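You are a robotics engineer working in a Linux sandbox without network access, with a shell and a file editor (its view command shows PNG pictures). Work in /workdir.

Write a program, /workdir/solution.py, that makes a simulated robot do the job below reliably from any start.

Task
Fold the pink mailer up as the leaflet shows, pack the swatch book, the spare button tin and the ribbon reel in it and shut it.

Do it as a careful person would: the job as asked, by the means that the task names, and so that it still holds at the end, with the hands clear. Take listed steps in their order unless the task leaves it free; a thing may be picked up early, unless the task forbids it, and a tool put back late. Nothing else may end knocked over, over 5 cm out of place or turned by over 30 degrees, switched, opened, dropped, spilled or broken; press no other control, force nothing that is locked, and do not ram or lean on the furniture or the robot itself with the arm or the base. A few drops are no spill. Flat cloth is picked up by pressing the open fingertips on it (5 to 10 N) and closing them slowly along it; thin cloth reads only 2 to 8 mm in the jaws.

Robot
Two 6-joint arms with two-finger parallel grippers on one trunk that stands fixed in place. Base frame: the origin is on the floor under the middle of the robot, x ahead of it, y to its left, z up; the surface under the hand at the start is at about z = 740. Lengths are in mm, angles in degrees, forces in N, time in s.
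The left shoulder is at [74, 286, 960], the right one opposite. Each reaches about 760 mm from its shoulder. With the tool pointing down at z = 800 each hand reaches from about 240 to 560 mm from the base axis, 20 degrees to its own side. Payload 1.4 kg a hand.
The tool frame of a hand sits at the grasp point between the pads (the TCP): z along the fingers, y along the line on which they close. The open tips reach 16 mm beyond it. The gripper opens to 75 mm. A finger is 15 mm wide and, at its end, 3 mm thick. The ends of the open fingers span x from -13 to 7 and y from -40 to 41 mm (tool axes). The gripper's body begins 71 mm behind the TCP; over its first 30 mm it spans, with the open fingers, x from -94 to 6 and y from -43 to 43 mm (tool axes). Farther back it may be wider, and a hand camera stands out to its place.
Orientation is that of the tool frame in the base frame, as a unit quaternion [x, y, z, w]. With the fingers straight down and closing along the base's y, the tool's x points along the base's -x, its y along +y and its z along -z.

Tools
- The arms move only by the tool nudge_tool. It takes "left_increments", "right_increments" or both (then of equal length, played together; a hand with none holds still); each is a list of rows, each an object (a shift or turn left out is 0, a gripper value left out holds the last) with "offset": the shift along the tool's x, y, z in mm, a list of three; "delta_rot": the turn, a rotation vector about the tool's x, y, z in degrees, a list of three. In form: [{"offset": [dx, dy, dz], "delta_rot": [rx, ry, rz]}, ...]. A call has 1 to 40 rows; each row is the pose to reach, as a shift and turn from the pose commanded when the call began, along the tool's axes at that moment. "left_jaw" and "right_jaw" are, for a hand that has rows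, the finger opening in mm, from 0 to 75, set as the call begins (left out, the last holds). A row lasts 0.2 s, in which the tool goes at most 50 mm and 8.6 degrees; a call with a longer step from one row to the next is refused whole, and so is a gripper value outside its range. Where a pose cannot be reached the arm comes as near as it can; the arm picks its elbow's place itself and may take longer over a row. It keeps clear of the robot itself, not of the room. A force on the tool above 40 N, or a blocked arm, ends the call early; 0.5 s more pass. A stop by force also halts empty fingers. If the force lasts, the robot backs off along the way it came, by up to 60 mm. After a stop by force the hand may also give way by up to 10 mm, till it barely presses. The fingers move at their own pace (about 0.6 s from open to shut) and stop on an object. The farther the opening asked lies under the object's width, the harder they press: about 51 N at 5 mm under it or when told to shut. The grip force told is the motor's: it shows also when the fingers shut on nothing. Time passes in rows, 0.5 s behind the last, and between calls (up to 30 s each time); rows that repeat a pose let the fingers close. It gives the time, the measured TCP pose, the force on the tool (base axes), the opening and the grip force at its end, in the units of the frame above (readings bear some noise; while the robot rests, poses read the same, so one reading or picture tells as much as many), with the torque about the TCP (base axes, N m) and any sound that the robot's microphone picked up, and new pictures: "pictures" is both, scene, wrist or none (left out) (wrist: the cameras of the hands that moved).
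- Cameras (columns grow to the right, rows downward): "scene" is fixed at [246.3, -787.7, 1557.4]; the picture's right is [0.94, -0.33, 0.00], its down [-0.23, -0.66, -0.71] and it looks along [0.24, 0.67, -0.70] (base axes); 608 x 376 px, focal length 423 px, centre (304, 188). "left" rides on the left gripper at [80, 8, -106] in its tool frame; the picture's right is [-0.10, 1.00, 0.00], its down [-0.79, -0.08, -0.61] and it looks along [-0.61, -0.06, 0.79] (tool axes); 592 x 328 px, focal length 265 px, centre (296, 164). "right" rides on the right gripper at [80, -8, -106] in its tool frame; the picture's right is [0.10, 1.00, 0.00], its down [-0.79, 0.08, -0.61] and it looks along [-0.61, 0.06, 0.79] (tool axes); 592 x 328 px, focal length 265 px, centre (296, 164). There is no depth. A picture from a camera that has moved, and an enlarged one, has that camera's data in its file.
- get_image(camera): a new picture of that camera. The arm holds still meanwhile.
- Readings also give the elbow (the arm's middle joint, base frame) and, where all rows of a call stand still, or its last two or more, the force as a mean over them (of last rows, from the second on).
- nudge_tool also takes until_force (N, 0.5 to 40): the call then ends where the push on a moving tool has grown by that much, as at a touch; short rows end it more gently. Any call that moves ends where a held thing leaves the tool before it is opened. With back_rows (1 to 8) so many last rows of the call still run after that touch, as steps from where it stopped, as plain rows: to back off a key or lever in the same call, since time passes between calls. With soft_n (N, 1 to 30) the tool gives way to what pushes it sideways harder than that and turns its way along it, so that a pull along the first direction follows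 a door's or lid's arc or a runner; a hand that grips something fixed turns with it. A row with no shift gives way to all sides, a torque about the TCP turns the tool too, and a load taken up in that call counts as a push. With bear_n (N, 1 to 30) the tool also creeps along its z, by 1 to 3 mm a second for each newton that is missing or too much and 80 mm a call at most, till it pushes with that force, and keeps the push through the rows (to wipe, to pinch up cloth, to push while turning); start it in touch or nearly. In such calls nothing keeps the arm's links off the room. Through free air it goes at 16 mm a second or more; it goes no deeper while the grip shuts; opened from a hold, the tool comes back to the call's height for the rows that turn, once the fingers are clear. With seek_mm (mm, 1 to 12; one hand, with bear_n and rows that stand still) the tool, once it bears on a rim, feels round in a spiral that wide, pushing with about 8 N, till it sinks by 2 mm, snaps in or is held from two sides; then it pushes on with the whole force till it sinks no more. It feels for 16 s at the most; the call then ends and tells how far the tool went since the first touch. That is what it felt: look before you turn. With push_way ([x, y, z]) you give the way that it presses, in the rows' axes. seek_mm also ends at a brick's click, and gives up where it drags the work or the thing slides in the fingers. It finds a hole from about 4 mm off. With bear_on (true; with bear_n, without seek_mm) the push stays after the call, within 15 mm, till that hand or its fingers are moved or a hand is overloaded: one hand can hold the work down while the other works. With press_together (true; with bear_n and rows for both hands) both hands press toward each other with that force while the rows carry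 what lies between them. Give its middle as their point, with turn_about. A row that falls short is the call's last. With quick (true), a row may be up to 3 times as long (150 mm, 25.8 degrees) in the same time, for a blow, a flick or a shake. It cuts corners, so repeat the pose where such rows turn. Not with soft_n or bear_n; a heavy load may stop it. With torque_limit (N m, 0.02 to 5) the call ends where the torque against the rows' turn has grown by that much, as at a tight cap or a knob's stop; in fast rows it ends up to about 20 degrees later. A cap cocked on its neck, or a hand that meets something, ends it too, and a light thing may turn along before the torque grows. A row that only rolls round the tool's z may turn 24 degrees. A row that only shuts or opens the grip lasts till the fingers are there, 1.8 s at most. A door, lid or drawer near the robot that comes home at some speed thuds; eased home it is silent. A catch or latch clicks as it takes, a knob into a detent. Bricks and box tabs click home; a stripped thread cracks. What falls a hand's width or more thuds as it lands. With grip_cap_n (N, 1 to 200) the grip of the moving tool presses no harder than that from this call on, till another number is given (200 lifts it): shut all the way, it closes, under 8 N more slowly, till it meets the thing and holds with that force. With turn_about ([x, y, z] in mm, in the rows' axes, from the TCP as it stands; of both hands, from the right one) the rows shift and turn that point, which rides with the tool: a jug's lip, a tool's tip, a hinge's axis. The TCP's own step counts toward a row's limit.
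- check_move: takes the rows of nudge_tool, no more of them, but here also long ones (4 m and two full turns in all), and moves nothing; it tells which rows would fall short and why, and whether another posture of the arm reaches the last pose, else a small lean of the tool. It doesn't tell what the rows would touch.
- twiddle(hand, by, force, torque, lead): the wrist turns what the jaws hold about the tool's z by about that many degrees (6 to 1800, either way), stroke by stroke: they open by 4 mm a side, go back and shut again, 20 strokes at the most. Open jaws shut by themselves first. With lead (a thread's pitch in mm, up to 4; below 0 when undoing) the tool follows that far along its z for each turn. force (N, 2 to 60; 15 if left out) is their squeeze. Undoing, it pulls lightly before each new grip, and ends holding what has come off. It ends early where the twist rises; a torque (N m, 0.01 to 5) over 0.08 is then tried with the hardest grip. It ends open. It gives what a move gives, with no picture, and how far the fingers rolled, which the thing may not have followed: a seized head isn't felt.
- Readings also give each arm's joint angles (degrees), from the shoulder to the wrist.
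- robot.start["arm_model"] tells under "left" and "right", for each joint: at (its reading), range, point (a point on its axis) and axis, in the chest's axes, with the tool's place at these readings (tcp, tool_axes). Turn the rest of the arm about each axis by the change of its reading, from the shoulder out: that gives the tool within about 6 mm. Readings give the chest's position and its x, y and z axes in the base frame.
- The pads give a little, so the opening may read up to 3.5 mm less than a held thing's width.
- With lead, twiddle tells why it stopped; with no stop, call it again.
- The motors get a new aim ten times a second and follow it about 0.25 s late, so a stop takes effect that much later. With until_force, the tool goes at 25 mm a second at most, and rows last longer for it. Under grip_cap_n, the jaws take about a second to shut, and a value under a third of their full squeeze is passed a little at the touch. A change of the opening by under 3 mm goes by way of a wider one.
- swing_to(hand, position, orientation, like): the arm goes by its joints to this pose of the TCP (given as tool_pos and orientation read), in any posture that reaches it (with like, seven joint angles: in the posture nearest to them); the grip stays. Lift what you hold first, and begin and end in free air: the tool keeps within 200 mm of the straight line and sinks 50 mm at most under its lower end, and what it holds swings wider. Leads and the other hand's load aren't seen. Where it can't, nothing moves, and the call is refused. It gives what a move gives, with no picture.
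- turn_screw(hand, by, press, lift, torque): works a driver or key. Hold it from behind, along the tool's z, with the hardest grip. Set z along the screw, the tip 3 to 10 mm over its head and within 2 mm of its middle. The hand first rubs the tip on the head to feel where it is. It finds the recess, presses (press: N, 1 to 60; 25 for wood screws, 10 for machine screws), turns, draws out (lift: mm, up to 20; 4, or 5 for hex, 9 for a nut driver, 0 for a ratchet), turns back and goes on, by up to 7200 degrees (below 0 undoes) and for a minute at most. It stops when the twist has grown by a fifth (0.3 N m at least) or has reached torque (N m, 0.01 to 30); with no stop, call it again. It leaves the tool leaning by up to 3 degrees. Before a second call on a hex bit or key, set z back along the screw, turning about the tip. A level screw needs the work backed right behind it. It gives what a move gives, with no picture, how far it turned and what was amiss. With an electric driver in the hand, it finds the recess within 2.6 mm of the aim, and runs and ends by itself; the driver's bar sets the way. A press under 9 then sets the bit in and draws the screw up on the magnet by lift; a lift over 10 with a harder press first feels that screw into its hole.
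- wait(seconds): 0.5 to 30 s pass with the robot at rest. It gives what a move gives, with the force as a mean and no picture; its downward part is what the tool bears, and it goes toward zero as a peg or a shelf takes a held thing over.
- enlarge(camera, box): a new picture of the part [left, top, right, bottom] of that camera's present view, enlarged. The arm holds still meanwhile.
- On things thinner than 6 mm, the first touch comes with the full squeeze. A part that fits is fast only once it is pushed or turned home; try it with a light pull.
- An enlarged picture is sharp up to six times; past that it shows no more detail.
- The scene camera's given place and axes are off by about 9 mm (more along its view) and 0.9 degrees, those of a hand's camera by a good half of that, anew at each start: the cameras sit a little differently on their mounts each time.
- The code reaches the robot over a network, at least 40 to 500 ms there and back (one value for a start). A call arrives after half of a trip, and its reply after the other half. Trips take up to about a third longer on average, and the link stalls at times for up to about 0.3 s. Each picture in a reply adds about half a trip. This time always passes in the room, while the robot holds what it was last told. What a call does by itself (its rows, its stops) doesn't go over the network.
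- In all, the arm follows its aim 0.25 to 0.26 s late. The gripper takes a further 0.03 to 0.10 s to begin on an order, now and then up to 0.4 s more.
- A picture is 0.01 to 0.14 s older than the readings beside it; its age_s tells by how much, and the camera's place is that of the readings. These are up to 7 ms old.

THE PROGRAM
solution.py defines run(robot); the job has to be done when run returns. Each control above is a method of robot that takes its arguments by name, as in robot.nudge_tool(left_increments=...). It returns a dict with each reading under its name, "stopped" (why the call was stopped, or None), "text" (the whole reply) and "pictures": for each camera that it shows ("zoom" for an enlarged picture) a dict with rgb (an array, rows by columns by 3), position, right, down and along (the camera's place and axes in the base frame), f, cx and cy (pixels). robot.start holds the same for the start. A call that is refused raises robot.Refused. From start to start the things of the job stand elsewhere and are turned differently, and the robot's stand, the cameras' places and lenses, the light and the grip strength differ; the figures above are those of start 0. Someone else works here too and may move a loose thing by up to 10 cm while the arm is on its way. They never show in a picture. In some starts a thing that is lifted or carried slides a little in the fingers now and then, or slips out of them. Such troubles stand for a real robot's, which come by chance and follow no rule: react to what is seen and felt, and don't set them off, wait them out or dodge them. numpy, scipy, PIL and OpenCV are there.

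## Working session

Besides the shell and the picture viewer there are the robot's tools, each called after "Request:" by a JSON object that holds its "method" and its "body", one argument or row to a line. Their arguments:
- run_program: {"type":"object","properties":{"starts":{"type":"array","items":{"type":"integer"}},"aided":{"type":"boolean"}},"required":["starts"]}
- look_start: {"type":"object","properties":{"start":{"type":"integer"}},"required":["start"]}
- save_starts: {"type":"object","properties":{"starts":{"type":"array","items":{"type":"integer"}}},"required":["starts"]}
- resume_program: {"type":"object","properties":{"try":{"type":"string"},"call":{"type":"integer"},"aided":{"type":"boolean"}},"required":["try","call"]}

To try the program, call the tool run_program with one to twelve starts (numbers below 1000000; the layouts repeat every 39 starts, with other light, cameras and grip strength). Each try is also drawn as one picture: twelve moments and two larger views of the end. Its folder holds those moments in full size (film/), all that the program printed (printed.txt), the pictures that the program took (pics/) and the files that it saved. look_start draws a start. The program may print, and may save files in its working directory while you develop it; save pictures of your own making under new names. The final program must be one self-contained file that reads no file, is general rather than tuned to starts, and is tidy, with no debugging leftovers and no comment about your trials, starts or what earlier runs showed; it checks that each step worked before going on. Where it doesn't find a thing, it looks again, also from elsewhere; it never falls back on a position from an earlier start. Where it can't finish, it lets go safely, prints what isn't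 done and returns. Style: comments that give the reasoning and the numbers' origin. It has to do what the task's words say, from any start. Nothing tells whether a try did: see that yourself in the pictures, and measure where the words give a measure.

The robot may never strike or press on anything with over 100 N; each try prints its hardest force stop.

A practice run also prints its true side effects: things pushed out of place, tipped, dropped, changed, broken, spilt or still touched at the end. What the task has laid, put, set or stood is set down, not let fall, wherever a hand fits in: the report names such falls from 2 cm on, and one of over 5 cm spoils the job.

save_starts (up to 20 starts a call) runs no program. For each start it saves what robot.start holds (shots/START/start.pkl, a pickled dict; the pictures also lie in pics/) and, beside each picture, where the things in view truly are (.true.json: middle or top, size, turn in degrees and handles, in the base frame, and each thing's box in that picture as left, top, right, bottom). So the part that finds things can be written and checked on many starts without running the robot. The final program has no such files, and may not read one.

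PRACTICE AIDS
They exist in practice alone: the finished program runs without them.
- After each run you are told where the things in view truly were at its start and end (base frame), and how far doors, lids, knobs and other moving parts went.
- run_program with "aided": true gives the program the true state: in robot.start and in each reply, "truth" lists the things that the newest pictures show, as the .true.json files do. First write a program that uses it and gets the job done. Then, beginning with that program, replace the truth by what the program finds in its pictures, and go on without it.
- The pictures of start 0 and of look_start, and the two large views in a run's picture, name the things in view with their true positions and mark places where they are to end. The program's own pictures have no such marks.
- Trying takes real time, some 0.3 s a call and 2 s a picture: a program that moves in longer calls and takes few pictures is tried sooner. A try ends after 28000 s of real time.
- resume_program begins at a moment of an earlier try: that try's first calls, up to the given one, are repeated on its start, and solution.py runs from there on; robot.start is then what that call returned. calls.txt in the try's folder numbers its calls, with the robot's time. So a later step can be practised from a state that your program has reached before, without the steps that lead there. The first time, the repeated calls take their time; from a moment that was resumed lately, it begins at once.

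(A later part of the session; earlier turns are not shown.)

Request:
{"method": "run_program", "body": {
  "starts": [2,3,7,9,11,13,16,18,22,25],
  "aided": true
}}

```text
start 2: the program ran to its end; ended at 297 s after 136 calls; force stops 0; side effects: none; picture: runs/067_start2/film.png
truly, at the start (base frame, mm): pink mailer middle [360.0, 117.0, 741.0], turned -78.0 degrees; swatch book middle [403.0, 454.0, 748.0], turned -42.0 degrees; pink mailer inside top [364.0, 118.0, 743.0], turned -78.0 degrees; spare button tin middle [284.0, -92.0, 748.0], turned -62.0 degrees; ribbon reel middle [473.0, -288.0, 748.0], turned 83.0 degrees; pink mailer left outer wall middle [333.0, 244.0, 741.0], turned to -0.0 degrees (shut 90.0, open 0.0); pink mailer left wall top middle [325.0, 283.0, 741.0], turned to 0.0 degrees (shut 90.0, open 0.0); pink mailer left front ear middle [247.0, 211.0, 741.0], turned to -0.0 degrees (shut 90.0, open 0.0); pink mailer left back ear middle [426.0, 248.0, 741.0], turned to 0.0 degrees (shut 90.0, open 0.0); pink mailer left inner wall middle [317.0, 321.0, 741.0], turned to 0.0 degrees (shut 90.0, open 0.0); pink mailer front wall middle [269.0, 98.0, 741.0], turned to -0.0 degrees (shut 90.0, open 0.0); pink mailer back wall middle [451.0, 136.0, 741.0], turned to -0.0 degrees (shut 90.0, open 0.0); pink mailer right front ear middle [294.0, -15.0, 741.0], turned to -0.0 degrees (shut 90.0, open 0.0); pink mailer left lid wing middle [518.0, 261.0, 741.0], turned to 0.0 degrees (shut 90.0, open 0.0); pink mailer right wall top middle [394.0, -49.0, 741.0], turned to 0.0 degrees (shut 90.0, open 0.0); pink mailer right inner wall middle [402.0, -88.0, 741.0], turned to 0.0 degrees (shut 90.0, open 0.0)
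truly, at the end (base frame, mm): pink mailer middle [422.0, 123.0, 741.0], turned -12.0 degrees; swatch book middle [313.0, 519.0, 748.0], turned -45.0 degrees; pink mailer inside top [423.0, 127.0, 743.0], turned -12.0 degrees; spare button tin middle [244.0, -446.0, 748.0], turned -92.0 degrees; ribbon reel middle [326.0, -439.0, 748.0], turned 84.0 degrees; pink mailer front wall middle [404.0, 33.0, 742.0], turned to 0.1 degrees (shut 90.0, open 0.0); pink mailer left front ear middle [291.0, 57.0, 742.0], turned to 0.0 degrees (shut 90.0, open 0.0); pink mailer right front ear middle [517.0, 11.0, 742.0], turned to 0.0 degrees (shut 90.0, open 0.0); pink mailer left outer wall middle [295.0, 150.0, 742.0], turned to 0.0 degrees (shut 90.0, open 0.0); pink mailer back wall middle [441.0, 215.0, 741.0], turned to -0.0 degrees (shut 90.0, open 0.0); pink mailer right outer wall middle [550.0, 97.0, 742.0], turned to 0.0 degrees (shut 90.0, open 0.0); pink mailer left wall top middle [256.0, 158.0, 742.0], turned to 0.0 degrees (shut 90.0, open 0.0); pink mailer left back ear middle [328.0, 236.0, 742.0], turned to 0.0 degrees (shut 90.0, open 0.0); pink mailer right wall top middle [589.0, 89.0, 742.0], turned to -0.0 degrees (shut 90.0, open 0.0); pink mailer right back ear middle [554.0, 190.0, 742.0], turned to 0.1 degrees (shut 90.0, open 0.0); pink mailer left inner wall middle [218.0, 165.0, 742.0], turned to 0.0 degrees (shut 90.0, open 0.0)
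truly, parts that move: pink mailer left outer wall turns from 90 (shut) to 0 (open) degrees: -0 at the start, -0 to -0 on the way, 0 at the end; pink mailer left wall top turns from 90 (shut) to 0 (open) degrees: 0 at the start, 0 to 0 on the way, 0 at the end; pink mailer left front ear turns from 90 (shut) to 0 (open) degrees: -0 at the start, -0 to -0 on the way, 0 at the end; pink mailer left back ear turns from 90 (shut) to 0 (open) degrees: 0 at the start, 0 to 0 on the way, 0 at the end; pink mailer left inner wall turns from 90 (shut) to 0 (open) degrees: 0 at the start, 0 to 0 on the way, 0 at the end; pink mailer front wall turns from 90 (shut) to 0 (open) degrees: -0 at the start, -0 to 0.1 on the way, 0.1 at the end; pink mailer back wall turns from 90 (shut) to 0 (open) degrees: -0 at the start, -0.1 to -0 on the way, -0 at the end; pink mailer right front ear turns from 90 (shut) to 0 (open) degrees: -0 at the start, -0 to -0 on the way, 0 at the end
TROUBLE a move ended early: stopped in row 24 (right hand): the arm was blocked; the commanded pose is now the measured one
reached A

start 3: the program ran to its end; ended at 761 s after 369 calls; force stops 1, the hardest at 41 N; side effects: mailer front is still touched; mailer right inner is still touched; picture: runs/067_start3/film.png
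truly, at the start (base frame, mm): pink mailer middle [366.0, -72.0, 741.0], turned -28.0 degrees; swatch book middle [286.0, 309.0, 748.0], turned 80.0 degrees; pink mailer inside top [367.0, -69.0, 743.0], turned -28.0 degrees; spare button tin middle [520.0, -279.0, 748.0], turned 148.0 degrees; ribbon reel middle [334.0, -289.0, 748.0], turned -130.0 degrees; pink mailer left back ear middle [308.0, 63.0, 741.0], turned to 0.0 degrees (shut 90.0, open 0.0); pink mailer front wall middle [322.0, -154.0, 741.0], turned to 0.0 degrees (shut 90.0, open 0.0); pink mailer left outer wall middle [251.0, -11.0, 741.0], turned to -0.0 degrees (shut 90.0, open 0.0); pink mailer left wall top middle [216.0, 8.0, 741.0], turned to -0.0 degrees (shut 90.0, open 0.0); pink mailer left inner wall middle [182.0, 27.0, 741.0], turned to -0.0 degrees (shut 90.0, open 0.0); pink mailer right front ear middle [424.0, -207.0, 741.0], turned to -0.0 degrees (shut 90.0, open 0.0); pink mailer left lid wing middle [357.0, 141.0, 741.0], turned to 0.0 degrees (shut 90.0, open 0.0); pink mailer back wall middle [410.0, 10.0, 741.0], turned to -0.0 degrees (shut 90.0, open 0.0); pink mailer left front ear middle [221.0, -98.0, 741.0], turned to -0.0 degrees (shut 90.0, open 0.0); pink mailer right outer wall middle [480.0, -134.0, 741.0], turned to -0.0 degrees (shut 90.0, open 0.0); pink mailer lid middle [453.0, 90.0, 741.0], turned to -0.0 degrees (shut 90.0, open 0.0)
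truly, at the end (base frame, mm): pink mailer middle [377.0, 2.0, 742.0], turned -90.0 degrees; spare button tin middle [318.0, -357.0, 748.0], turned 148.0 degrees; pink mailer right wall top middle [377.0, -88.0, 815.0], turned to 85.1 degrees (shut 90.0, open 0.0); pink mailer right inner wall middle [377.0, -49.0, 814.0], turned to 7.9 degrees (shut 90.0, open 0.0); pink mailer right front ear middle [346.0, -88.0, 776.0], turned to 90.9 degrees (shut 90.0, open 0.0); pink mailer right outer wall middle [377.0, -92.0, 778.0], turned to 89.6 degrees (shut 90.0, open 0.0); pink mailer front wall middle [321.0, 2.0, 778.0], turned to 90.5 degrees (shut 90.0, open 0.0); pink mailer left wall top middle [377.0, 92.0, 815.0], turned to 80.4 degrees (shut 90.0, open 0.0); pink mailer left inner wall middle [377.0, 88.0, 780.0], turned to 99.0 degrees (shut 90.0, open 0.0); pink mailer left outer wall middle [377.0, 95.0, 778.0], turned to 89.7 degrees (shut 90.0, open 0.0); pink mailer right back ear middle [412.0, -87.0, 779.0], turned to 92.0 degrees (shut 90.0, open 0.0); pink mailer left back ear middle [412.0, 92.0, 779.0], turned to 89.7 degrees (shut 90.0, open 0.0); pink mailer right lid wing middle [446.0, -107.0, 868.0], turned to -0.0 degrees (shut 90.0, open 0.0); pink mailer back wall middle [437.0, 2.0, 778.0], turned to 83.9 degrees (shut 90.0, open 0.0); pink mailer lid middle [446.0, 2.0, 869.0], turned to 0.7 degrees (shut 90.0, open 0.0); pink mailer left lid wing middle [446.0, 111.0, 868.0], turned to 1.3 degrees (shut 90.0, open 0.0)
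truly, parts that move: pink mailer left back ear turns from 90 (shut) to 0 (open) degrees: 0 at the start, -28.6 to 172 on the way, 89.7 at the end; pink mailer front wall turns from 90 (shut) to 0 (open) degrees: 0 at the start, -0.1 to 148.5 on the way, 90.5 at the end; pink mailer left outer wall turns from 90 (shut) to 0 (open) degrees: -0 at the start, -0 to 90.4 on the way, 89.7 at the end; pink mailer left wall top turns from 90 (shut) to 0 (open) degrees: -0 at the start, -0.2 to 91.7 on the way, 80.4 at the end; pink mailer left inner wall turns from 90 (shut) to 0 (open) degrees: -0 at the start, -0.1 to 109.1 on the way, 99 at the end; pink mailer right front ear turns from 90 (shut) to 0 (open) degrees: -0 at the start, -32.2 to 172 on the way, 90.9 at the end; pink mailer left lid wing turns from 90 (shut) to 0 (open) degrees: 0 at the start, 0 to 5.5 on the way, 1.3 at the end; pink mailer back wall turns from 90 (shut) to 0 (open) degrees: -0 at the start, -0 to 147.6 on the way, 83.9 at the end
TROUBLE a move ended early: stopped in row 3 (right hand): the force on the tool passed its limit at 41 N (the readings are from after the stop); the commanded pose is now the measured one
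reached C

start 7: the program ran to its end; ended at 228 s after 95 calls; force stops 0; side effects: none; picture: runs/067_start7/film.png
truly, at the start (base frame, mm): pink mailer middle [518.0, 87.0, 741.0], turned 9.0 degrees; swatch book middle [339.0, 550.0, 748.0], turned -156.0 degrees; pink mailer inside top [517.0, 91.0, 743.0], turned 9.0 degrees; spare button tin middle [488.0, -276.0, 748.0], turned -45.0 degrees; ribbon reel middle [400.0, -218.0, 748.0], turned -94.0 degrees; pink mailer left lid wing middle [383.0, 253.0, 741.0], turned to 0.0 degrees (shut 90.0, open 0.0); pink mailer left back ear middle [390.0, 160.0, 741.0], turned to 0.0 degrees (shut 90.0, open 0.0); pink mailer left wall top middle [350.0, 62.0, 741.0], turned to 0.0 degrees (shut 90.0, open 0.0); pink mailer left outer wall middle [389.0, 68.0, 741.0], turned to -0.0 degrees (shut 90.0, open 0.0); pink mailer left inner wall middle [311.0, 56.0, 741.0], turned to 0.0 degrees (shut 90.0, open 0.0); pink mailer lid middle [490.0, 269.0, 741.0], turned to -0.0 degrees (shut 90.0, open 0.0); pink mailer back wall middle [504.0, 179.0, 741.0], turned to -0.0 degrees (shut 90.0, open 0.0); pink mailer tuck flap middle [477.0, 356.0, 741.0], turned to -0.0 degrees (shut 90.0, open 0.0); pink mailer left front ear middle [418.0, -21.0, 741.0], turned to -0.0 degrees (shut 90.0, open 0.0); pink mailer right lid wing middle [598.0, 285.0, 741.0], turned to 0.0 degrees (shut 90.0, open 0.0); pink mailer right back ear middle [618.0, 195.0, 741.0], turned to 0.0 degrees (shut 90.0, open 0.0)
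truly, at the end (base frame, mm): pink mailer middle [518.0, 87.0, 741.0], turned 9.0 degrees; swatch book middle [339.0, 550.0, 748.0], turned -156.0 degrees; pink mailer inside top [517.0, 91.0, 743.0], turned 9.0 degrees; spare button tin middle [319.0, -391.0, 748.0], turned -45.0 degrees; ribbon reel middle [330.0, -211.0, 748.0], turned -84.0 degrees; pink mailer tuck flap middle [477.0, 356.0, 741.0], turned to -0.0 degrees (shut 90.0, open 0.0); pink mailer left lid wing middle [383.0, 253.0, 741.0], turned to 0.0 degrees (shut 90.0, open 0.0); pink mailer lid middle [490.0, 269.0, 741.0], turned to -0.0 degrees (shut 90.0, open 0.0); pink mailer left back ear middle [390.0, 160.0, 741.0], turned to 0.0 degrees (shut 90.0, open 0.0); pink mailer back wall middle [504.0, 179.0, 741.0], turned to -0.0 degrees (shut 90.0, open 0.0); pink mailer right lid wing middle [598.0, 285.0, 741.0], turned to 0.0 degrees (shut 90.0, open 0.0); pink mailer left outer wall middle [389.0, 68.0, 741.0], turned to -0.0 degrees (shut 90.0, open 0.0); pink mailer left wall top middle [350.0, 62.0, 741.0], turned to 0.0 degrees (shut 90.0, open 0.0); pink mailer left inner wall middle [311.0, 56.0, 741.0], turned to 0.0 degrees (shut 90.0, open 0.0); pink mailer right back ear middle [618.0, 195.0, 741.0], turned to 0.0 degrees (shut 90.0, open 0.0); pink mailer left front ear middle [418.0, -21.0, 741.0], turned to -0.0 degrees (shut 90.0, open 0.0)
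truly, parts that move: pink mailer left lid wing turns from 90 (shut) to 0 (open) degrees: 0 at the start, 0 to 0 on the way, 0 at the end; pink mailer left back ear turns from 90 (shut) to 0 (open) degrees: 0 at the start, 0 to 0 on the way, 0 at the end; pink mailer left wall top turns from 90 (shut) to 0 (open) degrees: 0 at the start, 0 to 0 on the way, 0 at the end; pink mailer left outer wall turns from 90 (shut) to 0 (open) degrees: -0 at the start, -0 to -0 on the way, -0 at the end; pink mailer left inner wall turns from 90 (shut) to 0 (open) degrees: 0 at the start, 0 to 0 on the way, 0 at the end; pink mailer lid turns from 90 (shut) to 0 (open) degrees: -0 at the start, -0 to -0 on the way, -0 at the end; pink mailer back wall turns from 90 (shut) to 0 (open) degrees: -0 at the start, -0 to -0 on the way, -0 at the end; pink mailer tuck flap turns from 90 (shut) to 0 (open) degrees: -0 at the start, -0 to -0 on the way, -0 at the end
TROUBLE the ribbon reel was not found
reached None

start 9: the program ran to its end; ended at 364 s after 151 calls; force stops 0; side effects: mailer is still touched; picture: runs/067_start9/film.png
truly, at the start (base frame, mm): pink mailer middle [285.0, 12.0, 741.0], turned -100.0 degrees; swatch book middle [472.0, 306.0, 748.0], turned 27.0 degrees; pink mailer inside top [289.0, 11.0, 743.0], turned -100.0 degrees; spare button tin middle [467.0, -245.0, 748.0], turned 173.0 degrees; ribbon reel middle [328.0, -317.0, 748.0], turned 107.0 degrees; pink mailer left outer wall middle [308.0, 140.0, 741.0], turned to -0.0 degrees (shut 90.0, open 0.0); pink mailer right back ear middle [355.0, -118.0, 741.0], turned to 0.0 degrees (shut 90.0, open 0.0); pink mailer left wall top middle [315.0, 179.0, 741.0],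 turned to 0.0 degrees (shut 90.0, open 0.0); pink mailer left back ear middle [396.0, 109.0, 741.0], turned to 0.0 degrees (shut 90.0, open 0.0); pink mailer right lid wing middle [447.0, -128.0, 741.0], turned to 0.0 degrees (shut 90.0, open 0.0); pink mailer right wall top middle [256.0, -156.0, 741.0], turned to 0.0 degrees (shut 90.0, open 0.0); pink mailer left front ear middle [215.0, 141.0, 741.0], turned to -0.0 degrees (shut 90.0, open 0.0); pink mailer right outer wall middle [263.0, -116.0, 741.0], turned to -0.0 degrees (shut 90.0, open 0.0); pink mailer left inner wall middle [322.0, 217.0, 741.0], turned to 0.0 degrees (shut 90.0, open 0.0); pink mailer right inner wall middle [249.0, -194.0, 741.0], turned to 0.0 degrees (shut 90.0, open 0.0); pink mailer back wall middle [377.0, -5.0, 741.0], turned to -0.0 degrees (shut 90.0, open 0.0)
truly, at the end (base frame, mm): pink mailer middle [419.0, 121.0, 741.0], turned -8.0 degrees; swatch book middle [309.0, 525.0, 748.0], turned 45.0 degrees; pink mailer inside top [420.0, 125.0, 743.0], turned -8.0 degrees; spare button tin middle [245.0, -438.0, 748.0], turned 113.0 degrees; ribbon reel middle [329.0, -438.0, 748.0], turned 106.0 degrees; pink mailer front wall middle [406.0, 29.0, 742.0], turned to 0.0 degrees (shut 90.0, open 0.0); pink mailer left front ear middle [292.0, 46.0, 742.0], turned to 0.1 degrees (shut 90.0, open 0.0); pink mailer right front ear middle [520.0, 14.0, 742.0], turned to 0.2 degrees (shut 90.0, open 0.0); pink mailer left outer wall middle [290.0, 139.0, 742.0], turned to 0.0 degrees (shut 90.0, open 0.0); pink mailer back wall middle [432.0, 213.0, 741.0], turned to -0.0 degrees (shut 90.0, open 0.0); pink mailer right outer wall middle [548.0, 103.0, 742.0], turned to 0.0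 degrees (shut 90.0, open 0.0); pink mailer left wall top middle [251.0, 145.0, 742.0], turned to 0.0 degrees (shut 90.0, open 0.0); pink mailer left back ear middle [318.0, 228.0, 742.0], turned to 0.0 degrees (shut 90.0, open 0.0); pink mailer right back ear middle [546.0, 196.0, 742.0], turned to 0.5 degrees (shut 90.0, open 0.0); pink mailer right wall top middle [587.0, 97.0, 742.0], turned to -0.1 degrees (shut 90.0, open 0.0); pink mailer left inner wall middle [212.0, 150.0, 742.0], turned to 0.0 degrees (shut 90.0, open 0.0)
truly, parts that move: pink mailer left outer wall turns from 90 (shut) to 0 (open) degrees: -0 at the start, -0 to -0 on the way, 0 at the end; pink mailer right back ear turns from 90 (shut) to 0 (open) degrees: 0 at the start, 0 to 0.5 on the way, 0.5 at the end; pink mailer left wall top turns from 90 (shut) to 0 (open) degrees: 0 at the start, 0 to 0 on the way, 0 at the end; pink mailer left back ear turns from 90 (shut) to 0 (open) degrees: 0 at the start, 0 to 0 on the way, 0 at the end; pink mailer right lid wing turns from 90 (shut) to 0 (open) degrees: 0 at the start, 0 to 0.1 on the way, 0 at the end; pink mailer right wall top turns from 90 (shut) to 0 (open) degrees: 0 at the start, -0.1 to 0 on the way, -0.1 at the end; pink mailer left front ear turns from 90 (shut) to 0 (open) degrees: -0 at the start, -0 to 0.1 on the way, 0.1 at the end; pink mailer right outer wall turns from 90 (shut) to 0 (open) degrees: -0 at the start, -0 to -0 on the way, 0 at the end
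TROUBLE a move ended early: stopped in row 23 (right hand): the arm was blocked (hand on something outside); the commanded pose is now the measured one
reached A

start 11: the program ran to its end; ended at 269 s after 123 calls; force stops 0; side effects: none; picture: runs/067_start11/film.png
truly, at the start (base frame, mm): pink mailer middle [421.0, 38.0, 741.0], turned -71.0 degrees; swatch book middle [475.0, 311.0, 748.0], turned -41.0 degrees; pink mailer inside top [425.0, 39.0, 743.0], turned -71.0 degrees; spare button tin middle [312.0, -234.0, 748.0], turned -13.0 degrees; ribbon reel middle [398.0, -268.0, 748.0], turned -17.0 degrees; pink mailer right front ear middle [371.0, -101.0, 741.0], turned to -0.0 degrees (shut 90.0, open 0.0); pink mailer front wall middle [333.0, 8.0, 741.0], turned to -0.0 degrees (shut 90.0, open 0.0); pink mailer left front ear middle [298.0, 118.0, 741.0], turned to -0.0 degrees (shut 90.0, open 0.0); pink mailer right outer wall middle [463.0, -86.0, 741.0], turned to -0.0 degrees (shut 90.0, open 0.0); pink mailer right wall top middle [475.0, -123.0, 741.0], turned to 0.0 degrees (shut 90.0, open 0.0); pink mailer left outer wall middle [380.0, 161.0, 741.0], turned to -0.0 degrees (shut 90.0, open 0.0); pink mailer left wall top middle [367.0, 199.0, 741.0], turned to 0.0 degrees (shut 90.0, open 0.0); pink mailer left inner wall middle [355.0, 236.0, 741.0], turned to 0.0 degrees (shut 90.0, open 0.0); pink mailer right inner wall middle [488.0, -161.0, 741.0], turned to 0.0 degrees (shut 90.0, open 0.0); pink mailer left back ear middle [472.0, 176.0, 741.0], turned to 0.0 degrees (shut 90.0, open 0.0); pink mailer right back ear middle [545.0, -43.0, 741.0], turned to 0.0 degrees (shut 90.0, open 0.0)
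truly, at the end (base frame, mm): pink mailer middle [421.0, 38.0, 741.0], turned -71.0 degrees; swatch book middle [307.0, 518.0, 748.0], turned -45.0 degrees; pink mailer inside top [425.0, 39.0, 743.0], turned -71.0 degrees; spare button tin middle [317.0, -358.0, 748.0], turned -13.0 degrees; ribbon reel middle [315.0, -443.0, 748.0], turned -17.0 degrees; pink mailer left inner wall middle [355.0, 236.0, 741.0], turned to 0.0 degrees (shut 90.0, open 0.0); pink mailer left wall top middle [367.0, 199.0, 741.0], turned to 0.0 degrees (shut 90.0, open 0.0); pink mailer left outer wall middle [380.0, 161.0, 741.0], turned to -0.0 degrees (shut 90.0, open 0.0); pink mailer left front ear middle [298.0, 118.0, 741.0], turned to -0.0 degrees (shut 90.0, open 0.0); pink mailer left back ear middle [472.0, 176.0, 741.0], turned to 0.0 degrees (shut 90.0, open 0.0); pink mailer right front ear middle [371.0, -101.0, 741.0], turned to -0.0 degrees (shut 90.0, open 0.0); pink mailer right inner wall middle [488.0, -161.0, 741.0], turned to 0.0 degrees (shut 90.0, open 0.0); pink mailer right wall top middle [475.0, -123.0, 741.0], turned to 0.0 degrees (shut 90.0, open 0.0); pink mailer left lid wing middle [561.0, 199.0, 741.0], turned to 0.0 degrees (shut 90.0, open 0.0); pink mailer right outer wall middle [463.0, -86.0, 741.0], turned to -0.0 degrees (shut 90.0, open 0.0); pink mailer front wall middle [333.0, 8.0, 741.0], turned to -0.0 degrees (shut 90.0, open 0.0)
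truly, parts that move: pink mailer right front ear turns from 90 (shut) to 0 (open) degrees: -0 at the start, -0 to -0 on the way, -0 at the end; pink mailer front wall turns from 90 (shut) to 0 (open) degrees: -0 at the start, -0 to -0 on the way, -0 at the end; pink mailer left front ear turns from 90 (shut) to 0 (open) degrees: -0 at the start, -0 to -0 on the way, -0 at the end; pink mailer right outer wall turns from 90 (shut) to 0 (open) degrees: -0 at the start, -0 to -0 on the way, -0 at the end; pink mailer right wall top turns from 90 (shut) to 0 (open) degrees: 0 at the start, 0 to 0 on the way, 0 at the end; pink mailer left outer wall turns from 90 (shut) to 0 (open) degrees: -0 at the start, -0 to -0 on the way, -0 at the end; pink mailer left wall top turns from 90 (shut) to 0 (open) degrees: 0 at the start, 0 to 0 on the way, 0 at the end; pink mailer left inner wall turns from 90 (shut) to 0 (open) degrees: 0 at the start, 0 to 0 on the way, 0 at the end
TROUBLE the mailer does not lie flat where the hands can see it
reached start

start 13: the program ran to its end; ended at 1114 s after 551 calls; force stops 0; side effects: none; picture: runs/067_start13/film.png
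truly, at the start (base frame, mm): pink mailer middle [397.0, -66.0, 741.0], turned -79.0 degrees; swatch book middle [392.0, 347.0, 748.0], turned 140.0 degrees; pink mailer inside top [401.0, -66.0, 743.0], turned -79.0 degrees; spare button tin middle [330.0, -305.0, 748.0], turned -123.0 degrees; ribbon reel middle [568.0, -297.0, 748.0], turned -144.0 degrees; pink mailer right front ear middle [329.0, -197.0, 741.0], turned to -0.0 degrees (shut 90.0, open 0.0); pink mailer right outer wall middle [422.0, -194.0, 741.0], turned to -0.0 degrees (shut 90.0, open 0.0); pink mailer right wall top middle [430.0, -233.0, 741.0], turned to 0.0 degrees (shut 90.0, open 0.0); pink mailer left front ear middle [285.0, 29.0, 741.0], turned to -0.0 degrees (shut 90.0, open 0.0); pink mailer right inner wall middle [437.0, -272.0, 741.0], turned to 0.0 degrees (shut 90.0, open 0.0); pink mailer front wall middle [306.0, -84.0, 741.0], turned to -0.0 degrees (shut 90.0, open 0.0); pink mailer left outer wall middle [372.0, 61.0, 741.0], turned to -0.0 degrees (shut 90.0, open 0.0); pink mailer left wall top middle [364.0, 100.0, 741.0], turned to 0.0 degrees (shut 90.0, open 0.0); pink mailer right back ear middle [509.0, -162.0, 741.0], turned to 0.0 degrees (shut 90.0, open 0.0); pink mailer left inner wall middle [357.0, 139.0, 741.0], turned to 0.0 degrees (shut 90.0, open 0.0); pink mailer back wall middle [488.0, -49.0, 741.0], turned to -0.0 degrees (shut 90.0, open 0.0)
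truly, at the end (base frame, mm): pink mailer right front ear middle [391.0, -132.0, 778.0], turned to 89.8 degrees (shut 90.0, open 0.0); pink mailer right wall top middle [416.0, -111.0, 815.0], turned to 80.9 degrees (shut 90.0, open 0.0); pink mailer right outer wall middle [418.0, -114.0, 778.0], turned to 89.7 degrees (shut 90.0, open 0.0); pink mailer right inner wall middle [414.0, -109.0, 780.0], turned to 98.5 degrees (shut 90.0, open 0.0); pink mailer right lid wing middle [411.0, -103.0, 785.0], turned to 93.4 degrees (shut 90.0, open 0.0); pink mailer front wall middle [313.0, -80.0, 778.0], turned to 87.4 degrees (shut 90.0, open 0.0); pink mailer tuck flap middle [317.0, -77.0, 777.0], turned to 88.3 degrees (shut 90.0, open 0.0); pink mailer lid middle [358.0, -42.0, 812.0], turned to 91.3 degrees (shut 90.0, open 0.0); pink mailer left wall top middle [300.0, 27.0, 815.0], turned to 80.3 degrees (shut 90.0, open 0.0); pink mailer left outer wall middle [298.0, 29.0, 778.0], turned to 89.7 degrees (shut 90.0, open 0.0); pink mailer left inner wall middle [302.0, 24.0, 780.0], turned to 99.1 degrees (shut 90.0, open 0.0); pink mailer back wall middle [401.0, -6.0, 778.0], turned to 91.0 degrees (shut 90.0, open 0.0)
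truly, parts that move: pink mailer right front ear turns from 90 (shut) to 0 (open) degrees: -0 at the start, -33.9 to 171.9 on the way, 89.8 at the end; pink mailer right outer wall turns from 90 (shut) to 0 (open) degrees: -0 at the start, -0 to 90.4 on the way, 89.7 at the end; pink mailer right wall top turns from 90 (shut) to 0 (open) degrees: 0 at the start, -0.1 to 91.8 on the way, 80.9 at the end; pink mailer left front ear turns from 90 (shut) to 0 (open) degrees: -0 at the start, -33.9 to 172 on the way, 89.5 at the end; pink mailer right inner wall turns from 90 (shut) to 0 (open) degrees: 0 at the start, 0 to 112.5 on the way, 98.5 at the end; pink mailer front wall turns from 90 (shut) to 0 (open) degrees: -0 at the start, -0 to 148.9 on the way, 87.4 at the end; pink mailer left outer wall turns from 90 (shut) to 0 (open) degrees: -0 at the start, -0 to 90.4 on the way, 89.7 at the end; pink mailer left wall top turns from 90 (shut) to 0 (open) degrees: 0 at the start, 0 to 90.3 on the way, 80.3 at the end
reached shut

start 16: the program ran to its end; ended at 269 s after 121 calls; force stops 0; side effects: mailer is still touched; picture: runs/067_start16/film.png
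truly, at the start (base frame, mm): pink mailer middle [399.0, 109.0, 741.0], turned -14.0 degrees; swatch book middle [300.0, 452.0, 748.0], turned 52.0 degrees; pink mailer inside top [400.0, 113.0, 743.0], turned -14.0 degrees; spare button tin middle [408.0, -145.0, 748.0], turned -2.0 degrees; ribbon reel middle [335.0, -71.0, 748.0], turned -163.0 degrees; pink mailer left front ear middle [264.0, 49.0, 741.0], turned to -0.0 degrees (shut 90.0, open 0.0); pink mailer front wall middle [376.0, 19.0, 741.0], turned to 0.0 degrees (shut 90.0, open 0.0); pink mailer left back ear middle [309.0, 226.0, 741.0], turned to 0.0 degrees (shut 90.0, open 0.0); pink mailer left lid wing middle [338.0, 314.0, 741.0], turned to 0.0 degrees (shut 90.0, open 0.0); pink mailer left outer wall middle [273.0, 141.0, 741.0], turned to -0.0 degrees (shut 90.0, open 0.0); pink mailer left wall top middle [234.0, 151.0, 741.0], turned to 0.0 degrees (shut 90.0, open 0.0); pink mailer back wall middle [421.0, 200.0, 741.0], turned to -0.0 degrees (shut 90.0, open 0.0); pink mailer left inner wall middle [196.0, 161.0, 741.0], turned to 0.0 degrees (shut 90.0, open 0.0); pink mailer lid middle [444.0, 288.0, 741.0], turned to -0.0 degrees (shut 90.0, open 0.0); pink mailer right front ear middle [488.0, -8.0, 741.0], turned to -0.0 degrees (shut 90.0, open 0.0); pink mailer tuck flap middle [465.0, 373.0, 741.0], turned to -0.0 degrees (shut 90.0, open 0.0)
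truly, at the end (base frame, mm): pink mailer middle [408.0, 130.0, 741.0], turned -10.0 degrees; swatch book middle [305.0, 523.0, 748.0], turned 45.0 degrees; pink mailer inside top [408.0, 134.0, 743.0], turned -10.0 degrees; spare button tin middle [326.0, -437.0, 748.0], turned -3.0 degrees; ribbon reel middle [239.0, -435.0, 748.0], turned 136.0 degrees; pink mailer front wall middle [391.0, 38.0, 742.0], turned to 0.1 degrees (shut 90.0, open 0.0); pink mailer left front ear middle [278.0, 60.0, 742.0], turned to 0.0 degrees (shut 90.0, open 0.0); pink mailer right front ear middle [505.0, 19.0, 742.0], turned to 0.0 degrees (shut 90.0, open 0.0); pink mailer left outer wall middle [280.0, 153.0, 742.0], turned to 0.0 degrees (shut 90.0, open 0.0); pink mailer back wall middle [424.0, 221.0, 742.0], turned to 0.0 degrees (shut 90.0, open 0.0); pink mailer right outer wall middle [536.0, 107.0, 742.0], turned to 0.0 degrees (shut 90.0, open 0.0); pink mailer left wall top middle [240.0, 160.0, 742.0], turned to 0.0 degrees (shut 90.0, open 0.0); pink mailer left back ear middle [310.0, 240.0, 742.0], turned to 0.0 degrees (shut 90.0, open 0.0); pink mailer right wall top middle [575.0, 100.0, 742.0], turned to 0.0 degrees (shut 90.0, open 0.0); pink mailer right back ear middle [537.0, 200.0, 742.0], turned to 0.0 degrees (shut 90.0, open 0.0); pink mailer left inner wall middle [202.0, 166.0, 742.0], turned to 0.0 degrees (shut 90.0, open 0.0)
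truly, parts that move: pink mailer left front ear turns from 90 (shut) to 0 (open) degrees: -0 at the start, -0 to -0 on the way, 0 at the end; pink mailer front wall turns from 90 (shut) to 0 (open) degrees: 0 at the start, 0 to 0.1 on the way, 0.1 at the end; pink mailer left back ear turns from 90 (shut) to 0 (open) degrees: 0 at the start, 0 to 0 on the way, 0 at the end; pink mailer left lid wing turns from 90 (shut) to 0 (open) degrees: 0 at the start, 0 to 0 on the way, 0 at the end; pink mailer left outer wall turns from 90 (shut) to 0 (open) degrees: -0 at the start, -0 to -0 on the way, 0 at the end; pink mailer left wall top turns from 90 (shut) to 0 (open) degrees: 0 at the start, 0 to 0 on the way, 0 at the end; pink mailer back wall turns from 90 (shut) to 0 (open) degrees: -0 at the start, -0 to -0 on the way, 0 at the end; pink mailer left inner wall turns from 90 (shut) to 0 (open) degrees: 0 at the start, 0 to 0 on the way, 0 at the end
TROUBLE a move ended early: stopped in row 23 (right hand): the arm was blocked; the commanded pose is now the measured one
reached A

start 18: the program ran to its end; ended at 253 s after 116 calls; force stops 1, the hardest at 40 N; side effects: none; picture: runs/067_start18/film.png
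truly, at the start (base frame, mm): pink mailer middle [332.0, -60.0, 741.0], turned -53.0 degrees; swatch book middle [290.0, 272.0, 748.0], turned -103.0 degrees; pink mailer inside top [335.0, -57.0, 743.0], turned -53.0 degrees; spare button tin middle [240.0, -338.0, 748.0], turned -17.0 degrees; ribbon reel middle [409.0, -421.0, 748.0], turned 44.0 degrees; pink mailer left outer wall middle [254.0, 45.0, 741.0], turned to -0.0 degrees (shut 90.0, open 0.0); pink mailer left wall top middle [231.0, 77.0, 741.0], turned to 0.0 degrees (shut 90.0, open 0.0); pink mailer left front ear middle [190.0, -22.0, 741.0], turned to -0.0 degrees (shut 90.0, open 0.0); pink mailer left back ear middle [337.0, 88.0, 741.0], turned to 0.0 degrees (shut 90.0, open 0.0); pink mailer left inner wall middle [207.0, 108.0, 741.0], turned to 0.0 degrees (shut 90.0, open 0.0); pink mailer front wall middle [258.0, -115.0, 741.0], turned to 0.0 degrees (shut 90.0, open 0.0); pink mailer back wall middle [407.0, -4.0, 741.0], turned to -0.0 degrees (shut 90.0, open 0.0); pink mailer right front ear middle [327.0, -207.0, 741.0], turned to -0.0 degrees (shut 90.0, open 0.0); pink mailer left lid wing middle [414.0, 138.0, 741.0], turned to 0.0 degrees (shut 90.0, open 0.0); pink mailer lid middle [480.0, 51.0, 741.0], turned to -0.0 degrees (shut 90.0, open 0.0); pink mailer right outer wall middle [410.0, -164.0, 741.0], turned to -0.0 degrees (shut 90.0, open 0.0)
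truly, at the end (base frame, mm): pink mailer middle [387.0, -15.0, 742.0], turned -40.0 degrees; swatch book middle [298.0, 465.0, 748.0], turned -75.0 degrees; pink mailer inside top [390.0, -12.0, 743.0], turned -40.0 degrees; spare button tin middle [321.0, -443.0, 748.0], turned -15.0 degrees; ribbon reel middle [409.0, -421.0, 748.0], turned 44.0 degrees; pink mailer right front ear middle [417.0, -159.0, 742.0], turned to 0.3 degrees (shut 90.0, open 0.0); pink mailer right wall top middle [518.0, -123.0, 742.0], turned to 0.0 degrees (shut 90.0, open 0.0); pink mailer right inner wall middle [548.0, -148.0, 742.0], turned to 0.0 degrees (shut 90.0, open 0.0); pink mailer right outer wall middle [487.0, -98.0, 742.0], turned to -0.0 degrees (shut 90.0, open 0.0); pink mailer front wall middle [328.0, -87.0, 742.0], turned to 0.1 degrees (shut 90.0, open 0.0); pink mailer right back ear middle [534.0, -18.0, 742.0], turned to 0.0 degrees (shut 90.0, open 0.0); pink mailer back wall middle [446.0, 57.0, 742.0], turned to -0.0 degrees (shut 90.0, open 0.0); pink mailer left lid wing middle [420.0, 196.0, 742.0], turned to 0.1 degrees (shut 90.0, open 0.0); pink mailer right lid wing middle [588.0, 57.0, 742.0], turned to 0.0 degrees (shut 90.0, open 0.0); pink mailer left back ear middle [357.0, 129.0, 742.0], turned to 0.1 degrees (shut 90.0, open 0.0); pink mailer left front ear middle [240.0, -12.0, 742.0], turned to 0.0 degrees (shut 90.0, open 0.0)
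truly, parts that move: pink mailer left outer wall turns from 90 (shut) to 0 (open) degrees: -0 at the start, -0 to -0 on the way, -0 at the end; pink mailer left wall top turns from 90 (shut) to 0 (open) degrees: 0 at the start, 0 to 0 on the way, 0 at the end; pink mailer left front ear turns from 90 (shut) to 0 (open) degrees: -0 at the start, -0 to -0 on the way, 0 at the end; pink mailer left back ear turns from 90 (shut) to 0 (open) degrees: 0 at the start, 0 to 0.1 on the way, 0.1 at the end; pink mailer left inner wall turns from 90 (shut) to 0 (open) degrees: 0 at the start, 0 to 0 on the way, 0 at the end; pink mailer front wall turns from 90 (shut) to 0 (open) degrees: 0 at the start, -0.1 to 0.1 on the way, 0.1 at the end; pink mailer back wall turns from 90 (shut) to 0 (open) degrees: -0 at the start, -0 to -0 on the way, -0 at the end; pink mailer right front ear turns from 90 (shut) to 0 (open) degrees: -0 at the start, -0 to 0.3 on the way, 0.3 at the end
TROUBLE a move ended early: stopped in row 30 (right hand): the force on the tool passed its limit at 40 N (the readings are from after the stop); the commanded pose is now the measured one
reached start

start 22: the program ran to its end; ended at 196 s after 92 calls; force stops 0; side effects: swatches is still touched; picture: runs/067_start22/film.png
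truly, at the start (base frame, mm): pink mailer middle [480.0, 119.0, 741.0], turned -67.0 degrees; swatch book middle [265.0, 307.0, 748.0], turned -130.0 degrees; pink mailer inside top [484.0, 120.0, 743.0], turned -67.0 degrees; spare button tin middle [409.0, -236.0, 748.0], turned -43.0 degrees; ribbon reel middle [486.0, -363.0, 748.0], turned 120.0 degrees; pink mailer left front ear middle [351.0, 189.0, 741.0], turned to -0.0 degrees (shut 90.0, open 0.0); pink mailer front wall middle [395.0, 82.0, 741.0], turned to 0.0 degrees (shut 90.0, open 0.0); pink mailer right front ear middle [441.0, -23.0, 741.0], turned to -0.0 degrees (shut 90.0, open 0.0); pink mailer left outer wall middle [429.0, 238.0, 741.0], turned to -0.0 degrees (shut 90.0, open 0.0); pink mailer left wall top middle [414.0, 275.0, 741.0], turned to 0.0 degrees (shut 90.0, open 0.0); pink mailer left inner wall middle [398.0, 311.0, 741.0], turned to 0.0 degrees (shut 90.0, open 0.0); pink mailer right wall top middle [547.0, -38.0, 741.0], turned to 0.0 degrees (shut 90.0, open 0.0); pink mailer right outer wall middle [531.0, -1.0, 741.0], turned to -0.0 degrees (shut 90.0, open 0.0); pink mailer right inner wall middle [562.0, -74.0, 741.0], turned to 0.0 degrees (shut 90.0, open 0.0); pink mailer left back ear middle [519.0, 261.0, 741.0], turned to 0.0 degrees (shut 90.0, open 0.0); pink mailer back wall middle [566.0, 155.0, 741.0], turned to -0.0 degrees (shut 90.0, open 0.0)
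truly, at the end (base frame, mm): pink mailer middle [480.0, 119.0, 741.0], turned -67.0 degrees; swatch book middle [310.0, 505.0, 759.0], turned -137.0 degrees; pink mailer inside top [484.0, 120.0, 743.0], turned -67.0 degrees; spare button tin middle [409.0, -236.0, 748.0], turned -43.0 degrees; ribbon reel middle [325.0, -441.0, 748.0], turned 121.0 degrees; pink mailer left inner wall middle [398.0, 311.0, 741.0], turned to 0.0 degrees (shut 90.0, open 0.0); pink mailer left wall top middle [414.0, 275.0, 741.0], turned to 0.0 degrees (shut 90.0, open 0.0); pink mailer left outer wall middle [429.0, 238.0, 741.0], turned to -0.0 degrees (shut 90.0, open 0.0); pink mailer left front ear middle [351.0, 189.0, 741.0], turned to -0.0 degrees (shut 90.0, open 0.0); pink mailer left back ear middle [519.0, 261.0, 741.0], turned to 0.0 degrees (shut 90.0, open 0.0); leaflet middle [685.0, -325.0, 873.0], turned -86.0 degrees; pink mailer left lid wing middle [607.0, 291.0, 741.0], turned to 0.0 degrees (shut 90.0, open 0.0); pink mailer front wall middle [395.0, 82.0, 741.0], turned to 0.0 degrees (shut 90.0, open 0.0); pink mailer back wall middle [566.0, 155.0, 741.0], turned to -0.0 degrees (shut 90.0, open 0.0); pink mailer right front ear middle [441.0, -23.0, 741.0], turned to -0.0 degrees (shut 90.0, open 0.0); pink mailer right inner wall middle [562.0, -74.0, 741.0], turned to 0.0 degrees (shut 90.0, open 0.0)
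truly, parts that move: pink mailer left front ear turns from 90 (shut) to 0 (open) degrees: -0 at the start, -0 to -0 on the way, -0 at the end; pink mailer front wall turns from 90 (shut) to 0 (open) degrees: 0 at the start, 0 to 0 on the way, 0 at the end; pink mailer right front ear turns from 90 (shut) to 0 (open) degrees: -0 at the start, -0 to -0 on the way, -0 at the end; pink mailer left outer wall turns from 90 (shut) to 0 (open) degrees: -0 at the start, -0 to -0 on the way, -0 at the end; pink mailer left wall top turns from 90 (shut) to 0 (open) degrees: 0 at the start, 0 to 0 on the way, 0 at the end; pink mailer left inner wall turns from 90 (shut) to 0 (open) degrees: 0 at the start, 0 to 0 on the way, 0 at the end; pink mailer right wall top turns from 90 (shut) to 0 (open) degrees: 0 at the start, 0 to 0 on the way, 0 at the end; pink mailer right outer wall turns from 90 (shut) to 0 (open) degrees: -0 at the start, -0 to -0 on the way, -0 at the end
TROUBLE a move ended early: stopped in row 4 (left hand): the arm was blocked; the commanded pose is now the measured one
reached None

start 25: the program ran to its end; ended at 725 s after 358 calls; force stops 1, the hardest at 40 N; side effects: mailer front is still touched; mailer left side is still touched; mailer left inner is still touched; picture: runs/067_start25/film.png
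truly, at the start (base frame, mm): pink mailer middle [449.0, 128.0, 741.0], turned 166.0 degrees; swatch book middle [321.0, 336.0, 748.0], turned 129.0 degrees; pink mailer inside top [448.0, 124.0, 743.0], turned 166.0 degrees; spare button tin middle [258.0, -246.0, 748.0], turned 20.0 degrees; ribbon reel middle [243.0, -145.0, 748.0], turned -75.0 degrees; pink mailer right lid wing middle [298.0, -24.0, 741.0], turned to 0.0 degrees (shut 90.0, open 0.0); pink mailer right back ear middle [315.0, 67.0, 741.0], turned to 0.0 degrees (shut 90.0, open 0.0); pink mailer lid middle [404.0, -51.0, 741.0], turned to -0.0 degrees (shut 90.0, open 0.0); pink mailer tuck flap middle [382.0, -136.0, 741.0], turned to -0.0 degrees (shut 90.0, open 0.0); pink mailer back wall middle [426.0, 38.0, 741.0], turned to -0.0 degrees (shut 90.0, open 0.0); pink mailer right wall top middle [284.0, 170.0, 741.0], turned to 0.0 degrees (shut 90.0, open 0.0); pink mailer right outer wall middle [322.0, 160.0, 741.0], turned to -0.0 degrees (shut 90.0, open 0.0); pink mailer right inner wall middle [246.0, 179.0, 741.0], turned to 0.0 degrees (shut 90.0, open 0.0); pink mailer right front ear middle [359.0, 245.0, 741.0], turned to -0.0 degrees (shut 90.0, open 0.0); pink mailer left lid wing middle [510.0, -77.0, 741.0], turned to 0.0 degrees (shut 90.0, open 0.0); pink mailer front wall middle [471.0, 218.0, 741.0], turned to 0.0 degrees (shut 90.0, open 0.0)
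truly, at the end (base frame, mm): pink mailer middle [375.0, 3.0, 742.0], turned -90.0 degrees; swatch book middle [293.0, 509.0, 748.0], turned 135.0 degrees; pink mailer inside top [379.0, 3.0, 743.0], turned -90.0 degrees; spare button tin middle [320.0, -440.0, 748.0], turned 21.0 degrees; pink mailer left front ear middle [344.0, 94.0, 777.0], turned to 89.5 degrees (shut 90.0, open 0.0); pink mailer left wall top middle [375.0, 94.0, 815.0], turned to 76.7 degrees (shut 90.0, open 0.0); pink mailer left inner wall middle [375.0, 90.0, 780.0], turned to 103.0 degrees (shut 90.0, open 0.0); pink mailer left outer wall middle [375.0, 97.0, 778.0], turned to 89.8 degrees (shut 90.0, open 0.0); pink mailer right front ear middle [343.0, -87.0, 777.0], turned to 88.7 degrees (shut 90.0, open 0.0); pink mailer front wall middle [318.0, 4.0, 778.0], turned to 89.8 degrees (shut 90.0, open 0.0); pink mailer left back ear middle [411.0, 93.0, 779.0], turned to 89.6 degrees (shut 90.0, open 0.0); pink mailer right back ear middle [410.0, -86.0, 779.0], turned to 90.6 degrees (shut 90.0, open 0.0); pink mailer right outer wall middle [375.0, -127.0, 742.0], turned to 0.2 degrees (shut 90.0, open 0.0); pink mailer left lid wing middle [446.0, 112.0, 868.0], turned to 1.4 degrees (shut 90.0, open 0.0); pink mailer back wall middle [436.0, 3.0, 778.0], turned to 83.1 degrees (shut 90.0, open 0.0); pink mailer right wall top middle [375.0, -166.0, 742.0], turned to -0.1 degrees (shut 90.0, open 0.0)
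truly, parts that move: pink mailer right lid wing turns from 90 (shut) to 0 (open) degrees: 0 at the start, 0 to 0.1 on the way, 0 at the end; pink mailer right back ear turns from 90 (shut) to 0 (open) degrees: 0 at the start, -29.1 to 172 on the way, 90.6 at the end; pink mailer lid turns from 90 (shut) to 0 (open) degrees: -0 at the start, -1.2 to 9.2 on the way, 1.4 at the end; pink mailer tuck flap turns from 90 (shut) to 0 (open) degrees: -0 at the start, -0 to 3.7 on the way, 0.8 at the end; pink mailer back wall turns from 90 (shut) to 0 (open) degrees: -0 at the start, -0 to 147.7 on the way, 83.1 at the end; pink mailer right wall top turns from 90 (shut) to 0 (open) degrees: 0 at the start, -0.1 to 0 on the way, -0.1 at the end; pink mailer right outer wall turns from 90 (shut) to 0 (open) degrees: -0 at the start, -0.3 to 0.3 on the way, 0.2 at the end; pink mailer right inner wall turns from 90 (shut) to 0 (open) degrees: 0 at the start, 0 to 0.1 on the way, -0 at the end
TROUBLE a move ended early: stopped in row 3 (right hand): the force on the tool passed its limit at 40 N (the readings are from after the stop); the commanded pose is now the measured one
reached C
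```

```bash
cd /workdir
for s in 2 9 16; do echo == $s; tail -5 runs/067_start$s/log.txt | cut -c1-170; done; for s in 3 25 18 22 7 11; do echo == $s; tail -12 runs/067_start$s/log.txt | cut -c1-170; done
```

```text
== 2
[129] r 1,-26,70 off 1,-1,0 F -0.1,-0.7,0.5 o75 
[130] r 1,-26,10 off 1,-1,0 F -0.1,-0.6,0.4 o0 
[133] r -7,-29,5 off 0,0,1 F -0.1,0.1,-0.4 o0 
TROUBLE a move ended early: stopped in row 24 (right hand): the arm was blocked; the commanded pose is now the measured one
   SEE 134: box 422 123 741 -12.0 0
== 9
[144] r -4,-28,68 off -4,-3,-2 F 0.2,-0.5,0.5 o75 
[145] r -1,-25,12 off -1,-0,2 F 0.4,-0.1,0.4 o0 
[148] r -6,-27,6 off 1,-0,1 F -0.1,0.1,-0.2 o0 
TROUBLE a move ended early: stopped in row 23 (right hand): the arm was blocked (hand on something outside); the commanded pose is now the measured one
   SEE 149: box 419 121 741 -8.0 0
== 16
[114] r 1,-27,70 off 1,-2,-0 F 0.0,0.3,0.2 o75 
[115] r -0,-26,11 off -0,-1,1 F 0.2,-0.3,0.2 o0 
[118] r -6,-29,4 off 1,0,1 F -0.0,0.4,-0.3 o0 
TROUBLE a move ended early: stopped in row 23 (right hand): the arm was blocked; the commanded pose is now the measured one
   SEE 119: box 408 130 741 -10.0 0
== 3
[355] r 72,-23,74 off 3,-1,20 F -1.7,2.8,-14.7 o52 
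[356] r 72,-23,74 off -2,-1,26 F -2.0,4.0,-18.7 o42 
[357] r 76,-23,74 off -2,-1,31 F -2.3,4.8,-21.8 o34 
[358] r 81,-22,74 off -2,-0,34 F -2.5,5.5,-24.0 o24 
[359] r 84,-22,74 off -4,0,36 F -2.6,6.0,-25.4 o17 
   SEE 360: box 377 2 741 -90.0 0 RfrontE=93 Router=90 Rtop=88 Rinner=11 RbackE=96
[361] r 86,-20,74 off -5,2,34 F -2.3,5.5,-21.1 o12 
[362] r 86,-21,72 off -4,1,38 F -2.6,6.3,-26.6 o12 
[363] r 87,-22,70 off -4,1,44 F -3.3,7.5,-33.8 o11 
[366] r 86,-20,77 off -0,0,1 F -0.0,0.1,-0.4 o11 
TROUBLE a move ended early: stopped in row 3 (right hand): the force on the tool passed its limit at 41 N (the readings are from after the stop); the commanded pose is no
   SEE 367: box 377 2 742 -90.0 0 RfrontE=91 Rtop=85 Rinner=8 RbackE=92
== 25
[344] l -88,-24,40 off 3,-2,-2 F -0.9,-0.1,1.7 o14 
[345] l -90,-24,40 off 1,-2,-0 F -0.4,0.2,0.3 o9 
[346] l -90,-24,39 off 1,-2,5 F 0.1,1.3,-6.6 o9 
[347] l -90,-25,39 off 2,-2,13 F 0.9,3.0,-15.3 o9 
[348] l -90,-25,38 off 2,-1,19 F 1.4,4.0,-22.2 o9 
   SEE 349: box 374 3 741 -90.0 0 back=83 Ltop=70 Linner=110
[350] l -90,-23,40 off 0,1,0 F -0.1,-0.2,0.2 o9 
[351] l -90,-25,40 off 0,0,0 F -0.1,-0.0,-0.3 o13 
[352] l -89,-22,42 off 1,-0,0 F 0.0,0.2,-0.7 o13 
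[355] l -90,-20,42 off -0,0,-0 F 0.0,0.1,0.1 o10 
TROUBLE a move ended early: stopped in row 3 (right hand): the force on the tool passed its limit at 40 N (the readings are from after the stop); the commanded pose is no
   SEE 356: box 375 3 742 -90.0 0 Ltop=77 Linner=103
== 18
[102] r 55,-147,43 off -0,-2,-1 F 0.3,0.3,1.0 o0 
[103] r 54,-148,9 off -1,-3,0 F 0.5,0.3,-0.2 o0 
[104] r 71,-93,20 off -0,-1,-0 F 0.3,0.1,0.2 o0 
[105] r 71,-92,44 off -1,0,-0 F 0.4,-0.1,-0.5 o0 
[106] r 192,-144,199 off -0,1,0 F -0.0,0.1,-0.5 o75 
    box [367.3 -31.  -47.8] err [-1.  -0.7] 0.5
   vs expected [-1.5  6.3 -0.9]
[109] r 183,-70,44 off -2,-0,-0 F 0.1,0.2,-0.4 o0 
[110] r 183,-69,10 off -1,-0,1 F -0.0,0.1,-0.6 o0 
[113] r 187,-29,2 off 0,-0,0 F -0.0,0.2,-0.2 o0 
TROUBLE a move ended early: stopped in row 30 (right hand): the force on the tool passed its limit at 40 N (the readings are from after the stop); the commanded pose is n
   SEE 114: box 387 -15 742 -40.0 0
== 22
[78] r 424,-332,188 off 1,-1,-1 F -0.2,0.0,0.3 o66 
   take swatch book [256.5 306.5  50. ]
[79] l -258,-124,71 off -1,-1,-1 F -0.1,-0.1,0.5 o75 
[81] l -257,-124,25 off -0,-2,-1 F -0.5,0.2,1.6 o75 
[83] l -257,-123,2 off -0,-1,0 F -0.2,0.2,0.3 o72 
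[84] l -256,-125,0 off 0,-3,-1 F -0.8,0.4,2.5 o51 
[85] l -255,-123,25 off 1,-2,-1 F -0.6,0.2,1.1 o51 
   took [257.8 307.   50. ] true [ 256.5  306.9 -129.9] lean 0
[86] l -418,-18,31 off 10,-16,5 F -0.6,1.4,-1.4 o51 
[89] l -420,-8,11 off 0,0,0 F -0.0,-0.0,0.0 o51 
TROUBLE a move ended early: stopped in row 4 (left hand): the arm was blocked; the commanded pose is now the measured one
   SEE 90: box 480 119 741 -67.0 0
== 7
   take ribbon reel [ 400.3 -215.     0. ]
[79] r -158,-282,73 off 1,0,1 F -0.2,-0.2,-0.4 o75 
[81] r -159,-281,26 off -0,1,1 F -0.0,-0.4,0.1 o75 
   AGAIN ribbon reel
[83] r -159,-282,127 off -0,1,-2 F -0.0,-0.4,0.6 o75 
[84] r -159,-282,127 off -0,1,-2 F -0.1,-0.4,0.7 o75 
[86] r -159,-282,127 off 0,1,-2 F -0.1,-0.4,0.5 o75 
[87] r -221,-286,208 off -0,1,-0 F -0.3,-0.1,0.7 o75 
[89] r -218,-460,198 off -1,0,-0 F 0.1,0.1,0.1 o75 
[91] r -258,-454,188 off -1,-0,-1 F -0.1,0.2,0.8 o75 
TROUBLE the ribbon reel was not found
   SEE 93: box 518 87 741 9.0 0
== 11
[111] r 222,-187,24 off -0,0,-1 F 0.2,-0.1,0.3 o44 
   took [ 314.5 -230.5    0. ] true [ 314.  -230.5  -12.7] lean 0
[112] r 342,-220,25 off -2,2,-0 F 0.3,-0.2,-0.1 o44 
[113] r 341,-223,1 off -2,-1,-0 F 0.2,-0.1,1.0 o44 
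[114] r 340,-223,2 off -4,-0,-0 F 0.6,-0.2,0.6 o64 
[115] r 341,-222,68 off -2,1,-1 F 0.5,-0.2,0.2 o64 
[116] r 386,-227,188 off -2,1,-0 F 0.2,-0.1,0.0 o64 
CKPT start 116
[117] l -274,-1,197 off -0,-1,-1 F -0.2,0.2,0.8 o75 
[118] r 293,-196,197 off 0,-1,-1 F 0.1,0.0,1.3 o75 
TROUBLE the mailer does not lie flat where the hands can see it
   SEE 121: box 421 38 741 -71.0 0
```

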